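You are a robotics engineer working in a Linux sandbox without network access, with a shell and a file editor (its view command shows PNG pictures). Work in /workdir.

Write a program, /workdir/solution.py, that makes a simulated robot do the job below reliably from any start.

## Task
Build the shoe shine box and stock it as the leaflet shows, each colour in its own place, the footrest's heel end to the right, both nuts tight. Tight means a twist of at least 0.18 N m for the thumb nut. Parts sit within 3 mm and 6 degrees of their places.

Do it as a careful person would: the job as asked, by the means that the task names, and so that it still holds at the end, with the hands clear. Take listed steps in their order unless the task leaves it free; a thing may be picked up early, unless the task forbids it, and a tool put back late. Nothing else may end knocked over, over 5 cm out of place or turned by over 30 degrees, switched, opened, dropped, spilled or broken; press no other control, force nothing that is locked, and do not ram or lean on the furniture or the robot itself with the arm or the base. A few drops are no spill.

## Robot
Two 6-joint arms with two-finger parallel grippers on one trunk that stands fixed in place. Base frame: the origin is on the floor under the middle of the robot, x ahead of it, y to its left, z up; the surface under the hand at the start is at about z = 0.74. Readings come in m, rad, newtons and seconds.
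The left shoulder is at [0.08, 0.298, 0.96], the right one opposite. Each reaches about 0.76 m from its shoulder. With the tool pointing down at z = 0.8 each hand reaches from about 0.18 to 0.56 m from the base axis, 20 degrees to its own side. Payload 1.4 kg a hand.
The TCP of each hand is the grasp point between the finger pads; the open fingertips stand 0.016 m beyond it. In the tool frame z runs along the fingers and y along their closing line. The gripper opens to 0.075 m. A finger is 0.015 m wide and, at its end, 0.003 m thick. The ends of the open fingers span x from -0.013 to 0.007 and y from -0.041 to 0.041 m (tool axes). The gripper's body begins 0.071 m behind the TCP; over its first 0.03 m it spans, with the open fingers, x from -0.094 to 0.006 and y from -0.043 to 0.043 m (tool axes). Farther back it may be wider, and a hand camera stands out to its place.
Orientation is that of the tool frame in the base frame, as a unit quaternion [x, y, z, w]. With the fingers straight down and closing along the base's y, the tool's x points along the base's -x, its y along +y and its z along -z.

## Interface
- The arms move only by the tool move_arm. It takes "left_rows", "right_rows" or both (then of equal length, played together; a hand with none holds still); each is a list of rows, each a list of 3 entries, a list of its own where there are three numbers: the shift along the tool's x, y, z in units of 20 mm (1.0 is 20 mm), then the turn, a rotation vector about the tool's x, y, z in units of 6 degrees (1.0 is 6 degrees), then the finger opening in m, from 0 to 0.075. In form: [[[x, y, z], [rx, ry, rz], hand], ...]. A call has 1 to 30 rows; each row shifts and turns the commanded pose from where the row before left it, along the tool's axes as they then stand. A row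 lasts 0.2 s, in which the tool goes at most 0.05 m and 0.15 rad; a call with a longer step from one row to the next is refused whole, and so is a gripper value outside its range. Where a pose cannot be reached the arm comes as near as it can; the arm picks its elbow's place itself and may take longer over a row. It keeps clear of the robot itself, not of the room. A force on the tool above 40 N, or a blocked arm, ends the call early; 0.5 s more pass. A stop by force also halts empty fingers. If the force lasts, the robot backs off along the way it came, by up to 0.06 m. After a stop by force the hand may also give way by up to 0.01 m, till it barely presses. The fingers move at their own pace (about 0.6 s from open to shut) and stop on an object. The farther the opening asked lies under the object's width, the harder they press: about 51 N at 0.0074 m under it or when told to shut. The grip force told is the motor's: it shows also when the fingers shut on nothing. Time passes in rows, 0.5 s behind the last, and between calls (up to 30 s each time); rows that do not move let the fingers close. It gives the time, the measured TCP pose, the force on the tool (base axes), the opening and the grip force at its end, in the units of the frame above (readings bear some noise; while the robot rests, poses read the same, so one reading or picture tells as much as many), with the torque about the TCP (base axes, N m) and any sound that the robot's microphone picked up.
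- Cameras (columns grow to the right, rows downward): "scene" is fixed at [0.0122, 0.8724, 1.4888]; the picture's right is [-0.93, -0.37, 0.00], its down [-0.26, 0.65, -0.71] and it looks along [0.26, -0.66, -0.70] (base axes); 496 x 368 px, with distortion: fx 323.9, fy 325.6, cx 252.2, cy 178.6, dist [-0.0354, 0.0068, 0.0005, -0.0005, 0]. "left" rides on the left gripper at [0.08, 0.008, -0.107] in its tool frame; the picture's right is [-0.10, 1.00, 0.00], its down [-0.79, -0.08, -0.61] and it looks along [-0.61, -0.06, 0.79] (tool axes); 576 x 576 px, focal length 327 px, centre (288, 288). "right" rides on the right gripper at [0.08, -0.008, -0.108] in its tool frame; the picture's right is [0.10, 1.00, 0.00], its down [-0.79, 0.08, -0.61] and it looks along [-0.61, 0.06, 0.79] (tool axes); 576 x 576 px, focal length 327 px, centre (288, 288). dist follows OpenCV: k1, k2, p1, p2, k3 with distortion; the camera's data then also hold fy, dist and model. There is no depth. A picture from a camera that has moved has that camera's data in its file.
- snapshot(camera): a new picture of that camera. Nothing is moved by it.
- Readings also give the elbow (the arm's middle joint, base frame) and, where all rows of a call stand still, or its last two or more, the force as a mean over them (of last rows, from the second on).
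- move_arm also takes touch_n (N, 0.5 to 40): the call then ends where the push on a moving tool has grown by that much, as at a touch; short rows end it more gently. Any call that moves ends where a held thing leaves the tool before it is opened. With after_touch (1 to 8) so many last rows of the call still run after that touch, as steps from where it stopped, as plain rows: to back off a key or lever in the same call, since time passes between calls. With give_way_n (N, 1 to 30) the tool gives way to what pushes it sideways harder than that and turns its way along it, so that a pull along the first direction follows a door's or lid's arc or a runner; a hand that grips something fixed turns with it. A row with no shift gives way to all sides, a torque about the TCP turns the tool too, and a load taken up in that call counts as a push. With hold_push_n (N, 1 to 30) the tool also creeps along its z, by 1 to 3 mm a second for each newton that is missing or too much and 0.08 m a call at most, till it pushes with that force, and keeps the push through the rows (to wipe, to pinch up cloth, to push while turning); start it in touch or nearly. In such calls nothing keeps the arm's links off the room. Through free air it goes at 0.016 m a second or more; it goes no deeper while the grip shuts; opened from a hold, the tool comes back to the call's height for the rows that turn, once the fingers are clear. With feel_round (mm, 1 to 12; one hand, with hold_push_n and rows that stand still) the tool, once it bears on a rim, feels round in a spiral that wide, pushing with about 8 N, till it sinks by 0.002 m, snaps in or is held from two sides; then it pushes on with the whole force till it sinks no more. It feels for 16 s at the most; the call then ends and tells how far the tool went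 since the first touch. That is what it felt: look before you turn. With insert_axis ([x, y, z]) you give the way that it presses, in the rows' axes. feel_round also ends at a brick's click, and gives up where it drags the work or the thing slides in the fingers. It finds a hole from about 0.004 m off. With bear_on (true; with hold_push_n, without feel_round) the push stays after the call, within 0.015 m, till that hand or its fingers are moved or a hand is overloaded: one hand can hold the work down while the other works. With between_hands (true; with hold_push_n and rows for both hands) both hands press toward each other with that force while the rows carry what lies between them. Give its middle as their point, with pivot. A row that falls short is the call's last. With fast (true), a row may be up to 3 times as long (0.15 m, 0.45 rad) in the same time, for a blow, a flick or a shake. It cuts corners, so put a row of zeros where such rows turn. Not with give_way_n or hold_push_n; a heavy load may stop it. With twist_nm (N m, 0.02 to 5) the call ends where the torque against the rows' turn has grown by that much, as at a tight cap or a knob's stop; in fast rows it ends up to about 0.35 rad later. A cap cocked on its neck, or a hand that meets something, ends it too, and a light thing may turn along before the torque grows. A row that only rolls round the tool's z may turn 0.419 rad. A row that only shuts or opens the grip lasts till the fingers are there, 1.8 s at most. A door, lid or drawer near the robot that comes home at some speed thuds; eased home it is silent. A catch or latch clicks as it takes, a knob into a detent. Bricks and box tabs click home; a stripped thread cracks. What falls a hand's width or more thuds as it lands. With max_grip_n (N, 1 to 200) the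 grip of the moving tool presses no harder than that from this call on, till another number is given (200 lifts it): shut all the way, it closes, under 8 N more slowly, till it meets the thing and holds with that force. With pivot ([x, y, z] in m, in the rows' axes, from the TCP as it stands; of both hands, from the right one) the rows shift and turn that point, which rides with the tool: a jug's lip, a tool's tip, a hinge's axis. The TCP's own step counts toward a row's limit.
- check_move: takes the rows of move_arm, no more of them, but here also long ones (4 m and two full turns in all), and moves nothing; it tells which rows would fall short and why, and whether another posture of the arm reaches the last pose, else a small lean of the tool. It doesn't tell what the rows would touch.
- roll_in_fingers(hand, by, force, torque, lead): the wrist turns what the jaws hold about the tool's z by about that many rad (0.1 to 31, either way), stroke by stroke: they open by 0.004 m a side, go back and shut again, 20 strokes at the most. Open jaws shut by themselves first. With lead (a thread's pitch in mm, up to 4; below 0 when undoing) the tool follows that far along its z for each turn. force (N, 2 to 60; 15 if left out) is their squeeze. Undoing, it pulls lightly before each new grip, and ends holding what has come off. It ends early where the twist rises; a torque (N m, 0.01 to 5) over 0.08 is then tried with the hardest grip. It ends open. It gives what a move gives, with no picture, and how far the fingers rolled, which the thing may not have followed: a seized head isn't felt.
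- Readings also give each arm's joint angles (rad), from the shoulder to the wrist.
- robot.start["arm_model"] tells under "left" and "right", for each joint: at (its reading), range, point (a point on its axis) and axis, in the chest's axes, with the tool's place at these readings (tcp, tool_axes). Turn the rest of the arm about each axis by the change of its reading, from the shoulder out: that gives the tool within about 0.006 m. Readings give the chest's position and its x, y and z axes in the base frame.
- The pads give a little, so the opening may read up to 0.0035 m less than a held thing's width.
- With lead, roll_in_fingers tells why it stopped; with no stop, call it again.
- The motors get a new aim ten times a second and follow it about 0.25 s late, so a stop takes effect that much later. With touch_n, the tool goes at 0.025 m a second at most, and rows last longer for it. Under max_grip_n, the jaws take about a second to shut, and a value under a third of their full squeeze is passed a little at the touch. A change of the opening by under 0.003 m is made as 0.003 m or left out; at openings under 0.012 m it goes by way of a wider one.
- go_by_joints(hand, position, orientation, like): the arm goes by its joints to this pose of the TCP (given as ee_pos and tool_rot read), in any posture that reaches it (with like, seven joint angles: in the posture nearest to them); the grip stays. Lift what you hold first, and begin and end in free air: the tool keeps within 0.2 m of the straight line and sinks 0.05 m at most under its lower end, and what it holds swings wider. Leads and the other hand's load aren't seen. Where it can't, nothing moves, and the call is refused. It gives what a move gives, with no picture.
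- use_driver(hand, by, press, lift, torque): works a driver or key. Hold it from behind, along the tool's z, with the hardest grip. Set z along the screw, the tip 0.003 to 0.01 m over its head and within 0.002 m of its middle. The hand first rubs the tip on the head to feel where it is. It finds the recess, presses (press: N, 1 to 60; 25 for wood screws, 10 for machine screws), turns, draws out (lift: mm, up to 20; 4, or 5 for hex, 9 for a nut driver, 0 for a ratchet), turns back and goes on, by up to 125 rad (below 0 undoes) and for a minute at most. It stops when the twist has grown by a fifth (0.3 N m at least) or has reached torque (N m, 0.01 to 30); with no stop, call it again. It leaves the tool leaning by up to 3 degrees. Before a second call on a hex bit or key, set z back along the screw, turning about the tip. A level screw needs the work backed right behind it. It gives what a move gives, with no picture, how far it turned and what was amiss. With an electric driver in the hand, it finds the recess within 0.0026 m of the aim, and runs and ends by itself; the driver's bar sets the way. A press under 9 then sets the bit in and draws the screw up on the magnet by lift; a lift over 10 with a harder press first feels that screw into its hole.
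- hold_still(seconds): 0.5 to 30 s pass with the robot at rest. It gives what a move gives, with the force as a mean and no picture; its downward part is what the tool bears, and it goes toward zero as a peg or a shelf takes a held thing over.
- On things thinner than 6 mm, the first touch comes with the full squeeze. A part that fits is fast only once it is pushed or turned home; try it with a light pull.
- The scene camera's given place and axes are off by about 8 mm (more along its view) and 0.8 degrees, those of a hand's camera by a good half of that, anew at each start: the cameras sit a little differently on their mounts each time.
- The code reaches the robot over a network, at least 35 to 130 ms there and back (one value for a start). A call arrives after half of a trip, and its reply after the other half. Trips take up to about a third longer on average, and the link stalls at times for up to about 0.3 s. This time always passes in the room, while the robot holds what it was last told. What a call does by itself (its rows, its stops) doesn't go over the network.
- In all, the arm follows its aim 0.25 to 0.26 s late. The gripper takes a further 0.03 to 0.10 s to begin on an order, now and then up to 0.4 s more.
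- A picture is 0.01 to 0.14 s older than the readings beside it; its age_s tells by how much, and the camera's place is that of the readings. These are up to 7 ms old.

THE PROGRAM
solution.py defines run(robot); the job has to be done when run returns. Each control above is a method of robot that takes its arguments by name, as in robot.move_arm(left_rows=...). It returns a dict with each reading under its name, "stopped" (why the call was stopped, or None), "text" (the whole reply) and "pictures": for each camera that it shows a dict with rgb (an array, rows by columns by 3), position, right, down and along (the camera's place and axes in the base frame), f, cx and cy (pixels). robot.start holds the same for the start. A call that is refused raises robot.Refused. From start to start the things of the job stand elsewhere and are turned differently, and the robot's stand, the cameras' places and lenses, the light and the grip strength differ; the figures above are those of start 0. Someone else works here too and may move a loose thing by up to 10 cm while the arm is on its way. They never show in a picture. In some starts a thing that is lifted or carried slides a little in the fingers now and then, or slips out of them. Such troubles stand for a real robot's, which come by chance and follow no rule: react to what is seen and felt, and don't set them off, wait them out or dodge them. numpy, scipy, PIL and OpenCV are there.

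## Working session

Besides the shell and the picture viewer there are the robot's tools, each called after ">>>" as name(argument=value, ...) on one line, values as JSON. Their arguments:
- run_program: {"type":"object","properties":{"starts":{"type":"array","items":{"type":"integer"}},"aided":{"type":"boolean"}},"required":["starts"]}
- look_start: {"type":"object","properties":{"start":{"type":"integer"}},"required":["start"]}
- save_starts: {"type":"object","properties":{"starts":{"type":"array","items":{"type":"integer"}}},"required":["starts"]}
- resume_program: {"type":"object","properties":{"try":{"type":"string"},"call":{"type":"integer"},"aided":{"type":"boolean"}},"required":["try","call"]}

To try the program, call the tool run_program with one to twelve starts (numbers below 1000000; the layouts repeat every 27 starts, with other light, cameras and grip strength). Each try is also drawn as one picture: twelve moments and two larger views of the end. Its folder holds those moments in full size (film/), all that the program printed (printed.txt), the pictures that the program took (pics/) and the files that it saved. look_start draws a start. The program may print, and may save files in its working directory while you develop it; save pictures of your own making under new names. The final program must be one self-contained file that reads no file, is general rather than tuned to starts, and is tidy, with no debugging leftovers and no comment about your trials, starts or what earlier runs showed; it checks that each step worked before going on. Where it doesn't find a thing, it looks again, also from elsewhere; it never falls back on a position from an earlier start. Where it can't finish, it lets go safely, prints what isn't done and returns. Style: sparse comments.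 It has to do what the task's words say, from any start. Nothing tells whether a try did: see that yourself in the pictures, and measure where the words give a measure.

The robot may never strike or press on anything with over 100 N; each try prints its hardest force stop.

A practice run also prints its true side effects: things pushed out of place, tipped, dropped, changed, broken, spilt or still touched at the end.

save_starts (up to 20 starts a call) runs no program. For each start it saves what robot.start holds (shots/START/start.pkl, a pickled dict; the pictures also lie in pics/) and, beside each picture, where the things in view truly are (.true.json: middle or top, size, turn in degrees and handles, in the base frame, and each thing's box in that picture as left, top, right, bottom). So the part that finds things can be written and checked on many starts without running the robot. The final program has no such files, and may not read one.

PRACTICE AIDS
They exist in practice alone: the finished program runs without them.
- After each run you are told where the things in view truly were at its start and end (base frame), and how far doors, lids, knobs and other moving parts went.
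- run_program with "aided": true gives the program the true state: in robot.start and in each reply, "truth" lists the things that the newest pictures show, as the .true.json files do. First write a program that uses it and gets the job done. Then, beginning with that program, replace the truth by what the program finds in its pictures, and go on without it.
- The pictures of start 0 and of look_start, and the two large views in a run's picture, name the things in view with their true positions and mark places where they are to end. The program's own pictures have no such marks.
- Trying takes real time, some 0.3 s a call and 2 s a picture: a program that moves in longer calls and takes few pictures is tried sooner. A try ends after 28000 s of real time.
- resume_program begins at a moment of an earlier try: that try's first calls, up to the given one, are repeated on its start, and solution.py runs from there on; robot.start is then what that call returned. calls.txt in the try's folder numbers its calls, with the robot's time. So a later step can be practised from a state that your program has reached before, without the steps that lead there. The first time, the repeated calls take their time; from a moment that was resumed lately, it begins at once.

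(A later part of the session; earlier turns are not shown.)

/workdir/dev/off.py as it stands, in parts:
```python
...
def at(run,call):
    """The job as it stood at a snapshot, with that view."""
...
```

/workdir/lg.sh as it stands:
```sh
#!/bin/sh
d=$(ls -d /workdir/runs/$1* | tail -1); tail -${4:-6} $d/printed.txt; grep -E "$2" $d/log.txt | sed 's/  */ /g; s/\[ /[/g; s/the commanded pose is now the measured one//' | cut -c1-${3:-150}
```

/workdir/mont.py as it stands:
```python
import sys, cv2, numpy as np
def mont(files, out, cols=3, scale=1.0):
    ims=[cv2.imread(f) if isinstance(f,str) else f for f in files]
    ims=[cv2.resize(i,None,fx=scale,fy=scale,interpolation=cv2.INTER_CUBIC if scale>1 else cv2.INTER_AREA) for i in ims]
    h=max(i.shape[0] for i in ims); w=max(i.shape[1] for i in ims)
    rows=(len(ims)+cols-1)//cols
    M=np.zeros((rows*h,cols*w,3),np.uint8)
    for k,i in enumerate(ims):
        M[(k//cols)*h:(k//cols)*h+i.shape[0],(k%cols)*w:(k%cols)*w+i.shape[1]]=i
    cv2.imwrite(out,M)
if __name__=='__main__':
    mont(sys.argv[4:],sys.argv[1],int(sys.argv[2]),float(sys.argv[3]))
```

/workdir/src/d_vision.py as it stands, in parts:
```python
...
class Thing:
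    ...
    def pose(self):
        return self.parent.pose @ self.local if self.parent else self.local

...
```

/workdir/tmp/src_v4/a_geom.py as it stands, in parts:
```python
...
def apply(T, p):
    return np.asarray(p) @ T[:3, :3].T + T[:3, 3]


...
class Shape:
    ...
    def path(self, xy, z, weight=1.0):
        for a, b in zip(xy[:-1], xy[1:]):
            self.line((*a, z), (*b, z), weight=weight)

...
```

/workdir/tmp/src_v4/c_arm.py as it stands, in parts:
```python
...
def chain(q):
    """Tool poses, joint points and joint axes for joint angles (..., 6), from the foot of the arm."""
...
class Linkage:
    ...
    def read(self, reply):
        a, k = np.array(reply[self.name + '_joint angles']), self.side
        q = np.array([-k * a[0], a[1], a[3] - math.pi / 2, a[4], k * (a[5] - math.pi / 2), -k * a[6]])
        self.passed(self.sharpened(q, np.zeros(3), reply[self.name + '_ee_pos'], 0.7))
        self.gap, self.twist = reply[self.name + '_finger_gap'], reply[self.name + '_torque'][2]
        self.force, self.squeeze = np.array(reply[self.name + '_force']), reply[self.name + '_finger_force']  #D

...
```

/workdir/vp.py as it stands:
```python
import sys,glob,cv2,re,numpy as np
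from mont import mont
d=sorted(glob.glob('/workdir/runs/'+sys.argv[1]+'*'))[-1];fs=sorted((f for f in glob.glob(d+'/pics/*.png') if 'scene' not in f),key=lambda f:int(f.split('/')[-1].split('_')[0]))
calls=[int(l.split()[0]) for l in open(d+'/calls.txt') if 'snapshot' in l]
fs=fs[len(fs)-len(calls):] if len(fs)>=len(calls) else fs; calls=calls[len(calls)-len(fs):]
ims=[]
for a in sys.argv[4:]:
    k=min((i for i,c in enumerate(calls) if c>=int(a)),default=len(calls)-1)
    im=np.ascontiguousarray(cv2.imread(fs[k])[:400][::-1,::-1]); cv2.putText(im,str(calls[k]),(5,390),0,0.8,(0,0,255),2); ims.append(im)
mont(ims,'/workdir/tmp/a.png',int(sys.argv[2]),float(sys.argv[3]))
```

>>> run_program(starts=[4,0,5,11])

```text
start 4: the program ran to its end; ended at 688 s after 308 calls; force stops 0; side effects: none; picture: runs/024_start4/film.png
truly, at the start (base frame, m): shine box middle [0.567, 0.048, 0.76], turned -86.0 degrees; long divider middle [0.512, 0.472, 0.761], turned 179.0 degrees; short divider middle [0.436, 0.428, 0.761], turned -91.0 degrees; upright middle [0.54, 0.377, 0.814], turned -91.0 degrees; short divider middle [0.586, 0.426, 0.761], turned -91.0 degrees; upright middle [0.625, 0.375, 0.814], turned -91.0 degrees; footrest middle [0.509, 0.297, 0.767], turned -1.0 degrees; cream jar middle [0.428, -0.324, 0.767], turned -131.0 degrees; cream jar middle [0.443, -0.186, 0.767], turned -8.0 degrees; cream jar middle [0.426, -0.394, 0.767], turned -81.0 degrees; cream jar middle [0.429, -0.254, 0.767], turned -56.0 degrees; dauber middle [0.36, -0.338, 0.785], turned 89.0 degrees; dauber middle [0.375, -0.173, 0.783], turned 108.0 degrees; shine brush middle [0.517, -0.291, 0.768], turned -1.0 degrees; shine brush middle [0.516, -0.379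, 0.768], turned -1.0 degrees; shine brush middle [0.574, -0.215, 0.768], turned 1.0 degrees
truly, at the end (base frame, m): shine box middle [0.413, 0.043, 0.76], turned -93.0 degrees; long divider middle [0.512, 0.472, 0.761], turned 179.0 degrees; short divider middle [0.436, 0.428, 0.761], turned -91.0 degrees; upright middle [0.54, 0.377, 0.814], turned -91.0 degrees; short divider middle [0.586, 0.426, 0.761], turned -91.0 degrees; upright middle [0.625, 0.375, 0.814], turned -91.0 degrees; footrest middle [0.509, 0.297, 0.767], turned -1.0 degrees; cream jar middle [0.428, -0.324, 0.767], turned -131.0 degrees; cream jar middle [0.443, -0.186, 0.767], turned -8.0 degrees; cream jar middle [0.426, -0.394, 0.767], turned -81.0 degrees; cream jar middle [0.429, -0.254, 0.767], turned -56.0 degrees; dauber middle [0.36, -0.338, 0.785], turned 89.0 degrees; dauber middle [0.375, -0.173, 0.783], turned 108.0 degrees; shine brush middle [0.517, -0.291, 0.768], turned -1.0 degrees; shine brush middle [0.516, -0.379, 0.768], turned -1.0 degrees; shine brush middle [0.574, -0.215, 0.768], turned 1.0 degrees
drops []
FAIL fitting the green carton failed again and again
The box is built and stocked, and both nuts are tight.
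308 calls 979s

start 0: the program ran to its end; ended at 332 s after 136 calls; force stops 0; side effects: none; picture: runs/024_start0/film.png
truly, at the start (base frame, m): shine box middle [0.364, 0.207, 0.76], turned -73.0 degrees; long divider middle [0.256, 0.623, 0.761], turned -164.0 degrees; short divider middle [0.196, 0.559, 0.761], turned -74.0 degrees; upright middle [0.311, 0.54, 0.814], turned -74.0 degrees; short divider middle [0.34, 0.6, 0.761], turned -74.0 degrees; upright middle [0.392, 0.563, 0.814], turned -74.0 degrees; footrest middle [0.303, 0.454, 0.767], turned 16.0 degrees; cream jar middle [0.354, -0.172, 0.767], turned -118.0 degrees; cream jar middle [0.296, -0.029, 0.767], turned 8.0 degrees; cream jar middle [0.368, -0.241, 0.767], turned -68.0 degrees; cream jar middle [0.316, -0.082, 0.767], turned -162.0 degrees; dauber middle [0.291, -0.201, 0.785], turned 102.0 degrees; dauber middle [0.271, -0.103, 0.785], turned 102.0 degrees; shine brush middle [0.473, -0.117, 0.768], turned 40.0 degrees; shine brush middle [0.452, -0.206, 0.768], turned 12.0 degrees; shine brush middle [0.4, -0.023, 0.768], turned 2.0 degrees
truly, at the end (base frame, m): shine box middle [0.356, 0.192, 0.76], turned -95.0 degrees; long divider middle [0.256, 0.623, 0.761], turned -164.0 degrees; short divider middle [0.196, 0.559, 0.761], turned -74.0 degrees; upright middle [0.311, 0.54, 0.814], turned -74.0 degrees; short divider middle [0.34, 0.6, 0.761], turned -74.0 degrees; upright middle [0.392, 0.563, 0.814], turned -74.0 degrees; footrest middle [0.303, 0.454, 0.767], turned 16.0 degrees; cream jar middle [0.354, -0.172, 0.767], turned -118.0 degrees; cream jar middle [0.368, -0.241, 0.767], turned -68.0 degrees; cream jar middle [0.316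, -0.082, 0.767], turned -162.0 degrees; dauber middle [0.291, -0.201, 0.785], turned 102.0 degrees; dauber middle [0.271, -0.103, 0.785], turned 102.0 degrees; shine brush middle [0.473, -0.117, 0.768], turned 40.0 degrees; shine brush middle [0.452, -0.206, 0.768], turned 12.0 degrees; shine brush middle [0.4, -0.023, 0.768], turned 2.0 degrees; lace box middle [0.424, 0.275, 0.781], turned -95.0 degrees
drops []
The box is built and stocked, and both nuts are tight.
136 calls 480s

start 5: the program ran to its end; ended at 401 s after 178 calls; force stops 0; side effects: none; picture: runs/024_start5/film.png
truly, at the start (base frame, m): shine box middle [0.482, -0.023, 0.76], turned -81.0 degrees; long divider middle [0.379, 0.417, 0.761], turned -169.0 degrees; short divider middle [0.314, 0.359, 0.761], turned -79.0 degrees; upright middle [0.426, 0.329, 0.814], turned -79.0 degrees; short divider middle [0.461, 0.387, 0.761], turned -79.0 degrees; upright middle [0.51, 0.345, 0.814], turned -79.0 degrees; footrest middle [0.412, 0.245, 0.767], turned 11.0 degrees; cream jar middle [0.421, -0.396, 0.767], turned -123.0 degrees; cream jar middle [0.404, -0.257, 0.767], turned -98.0 degrees; cream jar middle [0.43, -0.465, 0.767], turned -73.0 degrees; cream jar middle [0.413, -0.327, 0.767], turned -48.0 degrees; dauber middle [0.357, -0.419, 0.785], turned 97.0 degrees; dauber middle [0.348, -0.259, 0.783], turned -133.0 degrees; shine brush middle [0.594, -0.334, 0.768], turned -106.0 degrees; shine brush middle [0.516, -0.437, 0.768], turned 7.0 degrees; shine brush middle [0.494, -0.263, 0.768], turned 7.0 degrees
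truly, at the end (base frame, m): shine box middle [0.388, 0.019, 0.76], turned -87.0 degrees; long divider middle [0.379, 0.418, 0.761], turned -169.0 degrees; short divider middle [0.313, 0.36, 0.761], turned -79.0 degrees; upright middle [0.426, 0.33, 0.814], turned -79.0 degrees; short divider middle [0.461, 0.387, 0.761], turned -79.0 degrees; upright middle [0.509, 0.346, 0.814], turned -79.0 degrees; footrest middle [0.411, 0.246, 0.767], turned 11.0 degrees; cream jar middle [0.421, -0.396, 0.767], turned -123.0 degrees; cream jar middle [0.404, -0.257, 0.767], turned -98.0 degrees; cream jar middle [0.43, -0.465, 0.767], turned -73.0 degrees; cream jar middle [0.413, -0.327, 0.767], turned -48.0 degrees; dauber middle [0.357, -0.419, 0.785], turned 97.0 degrees; dauber middle [0.348, -0.259, 0.783], turned -133.0 degrees; shine brush middle [0.594, -0.334, 0.768], turned -106.0 degrees; shine brush middle [0.516, -0.437, 0.768], turned 7.0 degrees; shine brush middle [0.494, -0.263, 0.768], turned 7.0 degrees
drops []
The box is built and stocked, and both nuts are tight.
178 calls 616s

start 11: the program ran to its end; ended at 623 s after 239 calls; force stops 0; side effects: none; picture: runs/024_start11/film.png
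truly, at the start (base frame, m): shine box middle [0.465, 0.189, 0.76], turned -78.0 degrees; long divider middle [0.326, 0.599, 0.761], turned -163.0 degrees; short divider middle [0.268, 0.534, 0.761], turned -73.0 degrees; upright middle [0.383, 0.517, 0.814], turned -73.0 degrees; short divider middle [0.411, 0.578, 0.761], turned -73.0 degrees; upright middle [0.464, 0.542, 0.814], turned -73.0 degrees; footrest middle [0.378, 0.432, 0.767], turned 17.0 degrees; cream jar middle [0.442, -0.191, 0.767], turned -117.0 degrees; cream jar middle [0.374, -0.064, 0.767], turned -171.0 degrees; cream jar middle [0.457, -0.259, 0.767], turned -67.0 degrees; cream jar middle [0.427, -0.122, 0.767], turned -42.0 degrees; dauber middle [0.38, -0.22, 0.785], turned 103.0 degrees; dauber middle [0.358, -0.122, 0.785], turned 103.0 degrees; shine brush middle [0.521, -0.137, 0.768], turned 13.0 degrees; shine brush middle [0.54, -0.223, 0.768], turned 13.0 degrees; shine brush middle [0.502, -0.051, 0.768], turned 13.0 degrees
truly, at the end (base frame, m): shine box middle [0.397, 0.168, 0.76], turned -91.0 degrees; long divider middle [0.326, 0.599, 0.761], turned -163.0 degrees; short divider middle [0.268, 0.534, 0.761], turned -73.0 degrees; upright middle [0.383, 0.517, 0.814], turned -73.0 degrees; short divider middle [0.411, 0.578, 0.761], turned -73.0 degrees; upright middle [0.464, 0.542, 0.814], turned -73.0 degrees; footrest middle [0.378, 0.432, 0.767], turned 17.0 degrees; cream jar middle [0.442, -0.191, 0.767], turned -117.0 degrees; cream jar middle [0.374, -0.064, 0.767], turned -171.0 degrees; cream jar middle [0.457, -0.259, 0.767], turned -67.0 degrees; cream jar middle [0.427, -0.122, 0.767], turned -42.0 degrees; dauber middle [0.38, -0.22, 0.785],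 turned 103.0 degrees; dauber middle [0.358, -0.122, 0.785], turned 103.0 degrees; shine brush middle [0.521, -0.137, 0.768], turned 13.0 degrees; shine brush middle [0.54, -0.223, 0.768], turned 13.0 degrees; shine brush middle [0.502, -0.051, 0.768], turned 13.0 degrees
drops []
FAIL fitting the blue carton failed again and again
The box is built and stocked, and both nuts are tight.
239 calls 806s
```

```bash
cd /workdir; for s in 4 0 5 11; do ./lg.sh 024_start$s "PLAN|TROUBLE|REFIT|RESULT|PUSH|push| low|tried|seen|said|gripped|in hand" 150 2 | grep -v find | head -40; done
```

```text
The box is built and stocked, and both nuts are tight.
308 calls 979s
[41] gripped 8.9 51.2 [0.3 0. 1.4 -5.4 -2. 0.5]
[49] PLAN blue carton 1.3 right [5.4 -0. 47.9] 48.0 42.0 (0, 0) False False
[54] gripped 47.0 10.1 [-0.9 0.5 -0.8 -0.2 2. -1.8]
[56] in hand [-1.6 0. 0. -1. -0.3 -0.4]
[60] low [0.9 -3.9 33.1 -7.5 -2.5 3.9]
[62] tried [0.3 -2.8 28.2 -5.9 -8.2 2.6] [4.3 3.1 -0.3]
[64] seen [1. -1.8 26.8 -5.1 -9.3 0.7]
[71] low [2.5 -1.1 34.8 -7.8 -3.7 -0.3]
[73] tried [0.5 -0.2 31.4 -10. 3.7 2.7] [-4.3 -2.7 -0.2]
[75] seen [-0. -1.5 31.4 -10.1 3.2 5.5]
[82] low [-1. 0.5 40.1 4.4 8.3 1.4]
[84] tried [0.4 -1.4 28.9 -5.9 -1. 1.8] [-3.6 -3.4 -0.4]
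[86] seen [0.3 -1.9 28.7 -7.9 0.6 5.2]
[93] low [-1.6 1.6 42.5 9.2 11.2 2.2]
[96] tried [0.4 -0.4 30.6 -4.8 -5. -0.2] [-3.6 -2. 0. ]
[98] seen [0.1 -1.1 30.5 -7.5 -3.8 3.2]
[105] low [-1. 0.6 39.2 3.6 5.5 4.2]
[107] tried [1.4 -1.8 29.5 -10.1 -6.7 4. ] [1.9 0.6 -0.8]
[109] seen [1.5 -2.3 29.1 -10.7 -8.7 3.7]
[110] TROUBLE fitting the blue carton the blue carton does not go in
[112] PLAN blue carton 1.9 right [5.3 0.1 46.5] 47.0 42.0 (0, 0) False False
[116] low [-0.9 0.3 42.6 3.8 4.9 2.9]
[119] tried [1.2 -2.3 27.2 -7.4 -3.1 0.4] [3.8 3.1 -0.5]
[125] seen [-2. 0.8 2.3 6.6 5.3 3.1]
[128] RESULT blue carton [-2. 1.1 -0.2 1. -1.4 -8.5]
[128] PLAN blue carton 2.0 left [0. 0. 56.] 48.0 0.0 (0, 0) False False
[133] gripped 47.0 10.0 [0.4 0. -0.4 0.6 -1.1 -3.7]
[135] in hand [-0.3 0.1 -0.1 0.2 15.4 0.9]
[139] low [-0.2 0.9 39.6 4. -0.1 0.1]
[142] tried [-2.1 -3.1 24.9 -20.9 10.7 0.4] [-1. 0.5 -0.2]
[150] seen [0.7 -1.4 -0.9 -9.9 -17.9 -1.3]
[153] RESULT blue carton [-0.6 -1.1 -0.3 -0.1 -7.9 -2.1]
[153] PUSH green carton right [781.9 -262. 766.2] [1.1 86.1 -48.6 -8.3 -7. 83.6] [-10. 31.2 0. -0. -0. -733. ]
[157] at push [0.1 0. 2.3 0.4 -2. 2.3] [816.8 -217.8 739.5] 70.7
[160] REFIT green carton q 0.24 -> 0.94 [11.6 -32.1 0. 17.3 10.4 688.6]
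[160] pushed [11.6 -32.1 -0. 5.3 0.1 687.5]
[160] PUSH green carton right [781.6 -260.1 766.3] [1.3 86.3 -48.9 -8.1 -7.1 83.6] [-8.8 31.5 0. -0. -0. -733. ]
[163] at push [0.7 0.5 3.1 1.3 -4.9 0.3] [817.7 -215.4 740.2] 68.2
The box is built and stocked, and both nuts are tight.
136 calls 480s
[42] gripped 9.0 50.9 [-1.1 -0.2 0.7 -4.2 0.4 -1.1]
[48] PUSH blue carton right [722.9 -138.1 778. ] [5.2 84.4 -55.8 11.3 23.7 62.1] [-20.1 12.7 0. 0. 0. -523.6]
[52] at push [-19.3 0.6 -27. 16.8 94.5 18.3] [728.6 -82.9 741.1] 105.3
[55] REFIT blue carton q 0.23 -> 0.96 [23.1 -10.5 -1.8 8.6 -5.9 529.3]
[55] pushed [23.1 -10.5 -1.8 9.1 -6.8 530.1]
[55] PUSH blue carton right [728. -134.5 784. ] [7.3 79.5 -46.4 4.3 14.2 69.9] [-20.3 12.1 0. -0. 0. -523.6]
[58] at push [-0.4 -1.5 -1.9 -5.5 6.9 -2. ] [731.4 -81. 739.6] 105.8
[61] REFIT blue carton q 0.47 -> 0.96 [16.9 -6.7 0.7 -0.8 -3.4 405. ]
[61] pushed [16.9 -6.6 0.7 -0. -3.8 405.6]
[61] PUSH blue carton right [719.8 -127.4 770.7] [10.3 81.7 -54.9 19.4 3.5 76.7] [-28.2 40.7 0. -0. 0. -1151.9]
[64] at push [2.7 -0.7 2.2 1. -9.9 0.8] [728. -75.5 740.2] 99.1
[67] REFIT blue carton q 0.13 -> 0.61 [19.7 -31.8 0.5 -35.8 24.5 884.1]
[67] pushed [22. -31.5 -0.1 0.9 2.3 1003.4]
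[67] PUSH blue carton right [706.4 -117.7 770.7] [11.3 77. -45.2 14.4 3.6 76.6] [-22. 35. 0. 0. 0. -942.5]
[70] at push [1.7 0.3 6.5 2.6 -9.1 0.7] [722. -66. 740.] 90.8
[73] REFIT blue carton q 0.17 -> 0.96 [22.6 -31.1 -0.8 1.6 1.1 864.7]
[73] pushed [22.6 -31. -0.9 1.8 0.6 863.3]
[73] PUSH blue carton right [703.6 -113.1 769.8] [11.7 76.5 -44. 13.7 3.6 76.6] [-19.3 36.6 0. 0. 0. -942.5]
[76] at push [-0.9 -1.4 -0.8 -0.4 8.1 -0.5] [722.4 -61.7 739.5] 86.3
[79] REFIT blue carton q 0.20 -> 0.91 [19.2 -28.6 0.2 -5.8 4.6 811.8]
[79] pushed [19.2 -28.6 0.2 -3.6 2.4 812.5]
[79] PLAN blue carton -0.1 right [-34.1 0. 51.8] 48.0 62.0 (12, -18) [520. 100. 740.] False
[84] gripped 52.9 17.0 [2. 0.7 2.6 8.1 -16.9 4.8]
[86] in hand [5.1 0.9 3. -32. -14.1 53.2]
[88] REFIT blue carton q 0.60 -> 0.99 [3.7 -6.8 -38.1 -98.9 -27.6 -6.4]
[93] PLAN blue carton 2.0 left [1. -0. 49.9] 48.0 7.0 (0, 0) False False
[98] gripped 46.9 9.2 [0.1 0.4 1.9 2.9 -0.2 -0.5]
[100] in hand [-0.8 0.2 1.8 0.6 -11.1 -1.2]
[104] low [-1. 1.4 34.9 0.5 2.1 0.5]
[107] tried [-1.3 -4.6 23.9 -31.9 2.8 -0.7] [-2. 0.6 -1.5]
[113] seen [1.3 0. -0.9 -7.5 -19.8 -1.2]
[116] RESULT blue carton [-0.2 0.4 -0.3 2.8 -7.8 -1.9]
The box is built and stocked, and both nuts are tight.
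178 calls 616s
[43] gripped 9.0 50.2 [0.6 -1.1 0.7 3. 0.2 -2.7]
[49] PLAN blue carton -0.1 right [7.1 -0. 61.8] 48.0 62.0 (-12, 18) [540. 40. 740.] False
[54] gripped 52.2 9.5 [0.9 0.9 1.1 -0.6 -5.7 -4.3]
[56] in hand [0.2 1.3 0.5 37.8 -140. -85.8]
[64] PLAN blue carton 1.8 left [-1. 0. 49.9] 48.0 7.0 (-12, 0) False False
[70] gripped 52.2 7.9 [1.6 0.1 3.9 -3.7 -7.1 1.6]
[72] REFIT blue carton q 0.45 -> 0.77 [-7.6 -37.3 8.2 -550.9 96. -61.2]
[72] in hand [-11.4 -0.8 4.6 28. -556.2 -59.8]
[76] low [1.2 1.4 37.4 11.8 -4.2 1.2]
[77] tried [-2.6 -3. 25.3 -11.7 15.1 1.4] [-2.3 1.2 0.7]
[79] REFIT blue carton q 0.06 -> 0.78 [-0.2 -13.1 1.5 -71.3 2.6 7.3]
[83] REFIT blue carton q 0.08 -> 0.79 [0.2 -8.8 0.2 -47.1 5.6 25.7]
[83] seen [27.7 1.2 8.8 33.3 -73.2 0.7]
[85] TROUBLE fitting the blue carton the blue carton cannot be put in as it is held
[87] PLAN blue carton 2.3 left [-24.3 2.1 60.5] 49.3 31.7 (0, 0) False False
[92] low [-0.2 -0.5 34.2 -2.9 -0.9 -3.5]
[94] tried [-1.7 -2.4 24.2 -19.1 3.4 -0.9] [0.1 0.1 -0.6]
[104] TROUBLE fitting the blue carton the blue carton has shifted in the fingers
[107] PLAN blue carton 2.3 left [-24.2 2.1 60.5] 49.0 31.7 (0, 0) [540. 160. 740.] False
[109] REFIT blue carton q 0.62 -> 0.84 [0.2 5.2 -16.3 26.9 -7.7 -11.4]
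[122] PLAN blue carton 1.4 left [-29.3 0. 49.2] 48.0 60.0 (0, 0) [540. 180. 740.] False
[126] gripped 46.8 12.0 [0.1 -0.4 0.8 -0.7 -0.2 -1.4]
[128] in hand [-0. -0.2 0.4 -15.2 -53.3 -4.2]
[135] PLAN blue carton 2.0 left [-1.9 0. 49.8] 48.0 14.0 (0, 0) False False
[139] gripped 47.5 8.0 [-0.8 -0.1 -1.3 -0.8 1.8 -1.3]
[141] in hand [-1.3 0.1 -0.5 8.9 -4.6 28.8]
[145] low [1.1 1.8 35.6 1.3 -0.4 -1.7]
[146] tried [-0.5 -0.8 27.5 -15.1 9.9 -1.8] [-1.6 0.3 -0.5]
[153] seen [0.2 0.3 0.1 -1.5 -0.8 -0.7]
[156] RESULT blue carton [-0.4 0.5 -0.3 0.7 -4.2 0.8]
The box is built and stocked, and both nuts are tight.
239 calls 806s
[47] said move_arm the right forearm leant on something, up to 24 N
[49] said move_arm the right forearm leant on something, up to 10 N
[57] gripped 8.9 58.0 [-0.5 0.3 1.1 2.3 1.7 -0.1]
[65] PLAN none
[65] PLAN none
[65] TROUBLE fitting the blue carton the blue carton cannot be reached
[76] PLAN none
[76] PLAN none
[76] TROUBLE fitting the blue carton the blue carton cannot be reached
[86] PLAN none
[86] PLAN none
[86] TROUBLE fitting the blue carton the blue carton cannot be reached
[96] PLAN none
[96] PLAN none
[96] TROUBLE fitting the blue carton the blue carton cannot be reached
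[106] PLAN none
[106] PLAN none
[106] TROUBLE fitting the blue carton the blue carton cannot be reached
[116] PLAN none
[116] PLAN none
[116] TROUBLE fitting the blue carton the blue carton cannot be reached
[126] PLAN none
[126] PLAN none
[126] TROUBLE fitting the blue carton the blue carton cannot be reached
[136] PLAN none
[136] PLAN none
[136] TROUBLE fitting the blue carton the blue carton cannot be reached
[146] PLAN none
[146] PLAN none
[146] TROUBLE fitting the blue carton the blue carton cannot be reached
[156] PLAN none
[156] PLAN none
[156] TROUBLE fitting the blue carton the blue carton cannot be reached
[166] PLAN none
[166] PLAN none
[166] TROUBLE fitting the blue carton the blue carton cannot be reached
[176] PLAN none
[176] PLAN none
```

```bash
cd /workdir; export OMP_NUM_THREADS=1 OPENBLAS_NUM_THREADS=1; grep -vE " find | track |colours" runs/024_start11/log.txt | sed -n 1,200p | awk -F'[][]' '$2>=36 && $2<=56' | cut -c1-260; grep leaflet runs/024*/log.txt; cat > tmp/t.py <<'E'
import sys,re,collections; sys.path.insert(0,'dev')
exec(open('dev/mock.py').read())
for c in (46,48,50):
    job,v=at('024_start11',c); a=v.arm
    print(c,a.name,a.angles,a.pose[:3,3],apply(a.stand,chain(a.angles)[1])[2:5].round(2).tolist(), 'left',job.left.angles)
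print([p.name for p in job.parts if p.local is None])
E
timeout 500 python3 tmp/t.py; sed -n 44,52p runs/024_start11/calls.txt; ls runs/024_start11/film
```

```text
[36] glide ["left", null, 0.308, [473.5, 348.7, -94.1, 1420.9, 401.5, -1778.0], [-570.1, 0.0, -3.2, 1.8, 810.2, -3688.0], [1.5, -7.8, 4.9, -2.3, 2.7, -1.4], [-0.3, 0.3, -0.1, -0.0, 0.5, 0.4], [5.6, 11.7, 8.5, 6.2, 7.1, 6.5], [-0.3, -1.0, -1.0, 0.2, 1.3, 0.5]]
[38] glide ["left", null, 0.44, [56.7, 338.5, -88.7, 1415.4, 401.6, -1783.9], [-417.6, -7.7, 4.2, -3.0, 2.5, -1.3], [-0.6, 0.3, -0.8, 1.9, 2.6, 4.5], [-0.1, 0.3, -0.1, -0.0, 0.9, 0.3], [5.5, 11.7, 8.5, 6.2, 7.2, 6.6], [-0.1, -1.5, -1.4, 0.3, 2.0, 0.3]]
[40] glide ["left", null, 0.44, [962.1, 506.5, -333.1, 1187.4, -92.8, 487.0], [905.9, 172.1, -245.6, -222.5, -490.2, 2269.3], [2.1, 3.0, -0.4, 4.6, -3.2, -1.7], [-0.2, 0.3, -0.1, -0.0, 0.9, 0.3], [5.5, 11.7, 8.5, 6.2, 7.2, 6.6], [-0.2, -1.9, -1.5, -0.3, 1.1, 0
[42] glide ["left", null, 0.286, [1078.8, 512.9, -317.4, 1370.5, -1.9, -1572.9], [117.8, 6.4, 10.6, 181.2, 83.1, -2059.4], [1.2, 0.8, -5.7, 0.1, -3.0, 0.9], [0.1, 0.6, -0.1, 0.5, 0.5, 0.1], [5.7, 11.9, 8.5, 5.9, 7.4, 6.5], [0.1, -0.7, -1.0, 0.5, -0.8, 0.1]]
[44] glide ["left", null, 0.452, [-654.2, -400.0, 680.2, 1359.9, 621.0, -1642.0], [-1734.6, -917.9, 999.9, -7.1, 620.9, -68.0], [-2.9, 4.6, 2.5, 2.6, 2.1, 1.4], [0.2, 0.6, -0.1, 0.5, 0.1, 0.2], [5.7, 11.9, 8.5, 5.9, 7.2, 6.4], [0.2, -0.1, -1.5, 0.8, 2.9, 0.2]]
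[46] glide ["left", null, 0.436, [611.5, -72.6, 158.6, 1366.1, -31.4, 318.2], [1264.1, 321.9, -520.6, 3.8, -647.2, 1956.3], [-0.1, -8.1, 1.7, -1.7, -3.0, -4.0], [-0.1, 1.2, 0.2, 0.5, 0.4, 0.3], [5.9, 11.6, 8.7, 5.9, 7.4, 6.3], [-0.1, 0.0, -1.1, 0.8, 0.7, 0.4]]
[47]   said move_arm the right forearm leant on something, up to 24 N
[47] glide ["right", null, 0.655, [-621.8, 707.0, -702.1, 1486.7, 638.6, -1389.1], [-37.3, 842.7, -855.2, 42.9, 599.3, -1161.6], [-8.0, 47.3, -1.9, -91.9, -4.5, 0.4], [-1.3, 1.4, -1.0, 0.1, 0.7, -1.5], [5.5, 12.0, 7.0, 5.5, 7.8, 5.5], [-1.3, -2.1, -3.1, -0.2, 
[49]   said move_arm the right forearm leant on something, up to 10 N
[49] glide ["right", null, 0.367, [26.5, 525.1, -344.1, 1362.6, 11.0, -1616.1], [649.4, -188.0, 358.2, -121.9, -626.7, -227.5], [2.3, -5.2, 2.0, -0.1, -6.1, -0.4], [-2.3, 2.3, -1.2, -0.8, 0.2, -1.4], [6.0, 12.5, 7.1, 5.1, 7.5, 5.5], [-2.3, 0.5, -2.4, -1.0, -1.
[51] glide ["right", null, 0.661, [523.6, 693.3, -907.9, 1371.6, 189.7, -407.1], [497.5, 161.6, -548.8, 4.5, 176.4, 1210.4], [0.2, -7.5, 13.3, -4.1, 2.3, 1.0], [-2.0, 1.7, -0.9, -0.8, -0.5, -1.5], [6.1, 12.8, 7.2, 5.1, 7.9, 5.5], [-2.0, -2.1, -3.3, -2.8, 0.3, 
[52] box off [ -67.4  -18.8    0.     0.     0.  -236.6]
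[52] path 10 16.0 left 10 4 10
[53] glide ["right", null, 0.781, [-592.9, -74.6, 146.8, 1349.1, 29.9, -227.0], [-1117.1, -774.4, 1055.7, -22.6, -153.4, 176.3], [-1.8, 2.4, 2.7, -1.1, 1.9, -3.9], [-2.0, 0.8, 0.0, -0.8, -0.3, -1.3], [6.1, 12.4, 6.8, 5.1, 8.0, 5.6], [-2.0, -1.4, -2.3, -0.6, -0
[54] glide ["left", null, 0.628, [79.0, 788.5, -218.1, 872.9, 17.2, -75.0], [-530.0, 877.7, -380.0, -488.7, 43.0, -388.6], [2.4, 6.7, -3.6, 3.2, -2.6, 4.6], [-0.1, 0.2, 0.4, 0.5, 0.0, -0.1], [5.9, 11.1, 8.6, 5.9, 7.5, 6.1], [-0.1, -3.0, -1.4, 0.9, -0.0, -0.1]]
[56] glide ["left", null, 0.431, [80.6, 869.0, -186.5, 777.3, 14.4, -72.9], [0.5, 83.1, 32.6, -100.0, -2.1, 2.4], [0.6, 2.5, 0.2, -4.6, -3.8, 0.8], [0.2, 1.1, -0.0, 0.9, -0.3, 0.4], [5.7, 11.5, 8.8, 5.7, 7.4, 5.8], [0.2, -1.2, -1.2, 1.3, -0.3, 0.4]]
[56] at grasp box [-0.6  0.3  1.2  2.1  1.9  1.1]
runs/024_start0/log.txt:[20] leaflet q 0.58 n 765 [192.  -47.    3.6] [-0.6  0.1 -6.6]
runs/024_start11/log.txt:[20] leaflet q 0.73 n 748 [240.9 -24.2   4.4] [ 0.2 -0.8  2.9]
runs/024_start4/log.txt:[20] leaflet q 0.66 n 744 [242.   13.8   2.4] [-0.1 -1.   7.9]
runs/024_start5/log.txt:[20] leaflet q 0.69 n 768 [202.1 -41.2   2.8] [ 0.5 -1.  -3.1]
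46 right [-0.63  0.71 -0.69  1.5   0.63 -1.41] [ 0.45 -0.51  0.98] [[0.21, -0.41, 1.16], [0.41, -0.56, 1.22], [0.41, -0.56, 1.14]] left [ 0.6  -0.07  0.15  1.37 -0.02  0.25]
48 right [-0.63  0.71 -0.69  1.5   0.63 -1.41] [ 0.45 -0.51  0.98] [[0.21, -0.41, 1.16], [0.41, -0.56, 1.22], [0.41, -0.56, 1.14]] left [ 0.6  -0.07  0.15  1.37 -0.02  0.25]
50 right [ 0.02  0.53 -0.34  1.38  0.01 -1.64] [ 0.47 -0.34  0.96] [[0.21, -0.3, 1.19], [0.46, -0.29, 1.2], [0.46, -0.29, 1.13]] left [ 0.6  -0.07  0.15  1.37 -0.02  0.25]
['upright']
44 121.1 s move_arm
45 121.2 s snapshot
46 124.8 s move_arm
47 129.0 s move_arm
48 129.1 s snapshot
49 132.9 s move_arm
50 132.9 s snapshot
51 136.6 s move_arm
52 136.7 s snapshot
00_0s.png
01_31s.png
02_54s.png
03_83s.png
04_133s.png
05_172s.png
06_211s.png
07_268s.png
08_340s.png
09_431s.png
10_509s.png
11_623s.png
```

View /workdir/runs/024_start11/film.png

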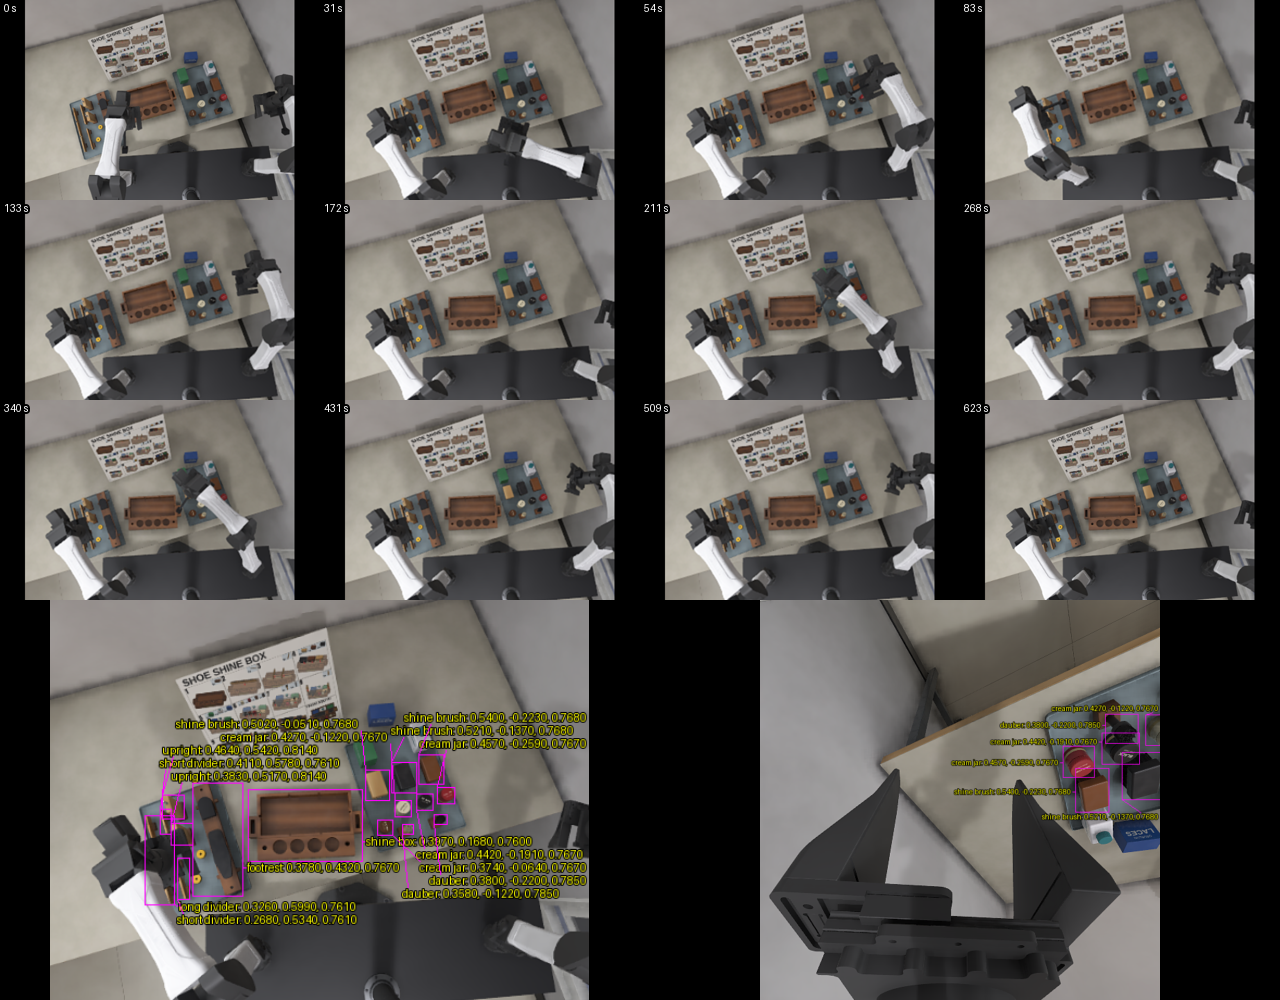

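```bash
cd /workdir; export OMP_NUM_THREADS=1 OPENBLAS_NUM_THREADS=1; cat > tmp/t.py <<'E'
import cv2,numpy as np
ims=[]
for s in list(range(27))+[38,27,32]:
    im=cv2.resize(cv2.imread(f'shots/{s}/pics/000_scene.png'),(330,245),interpolation=cv2.INTER_AREA); cv2.putText(im,str(s),(5,20),0,.7,(0,0,255),2); ims.append(im)
cv2.imwrite('tmp/b.png',np.vstack([np.hstack(ims[i:i+5]) for i in range(0,30,5)]))
E
python3 tmp/t.py; python3 vp.py 024_start11 3 0.8 48 50 52
```

```text
(no output)
```

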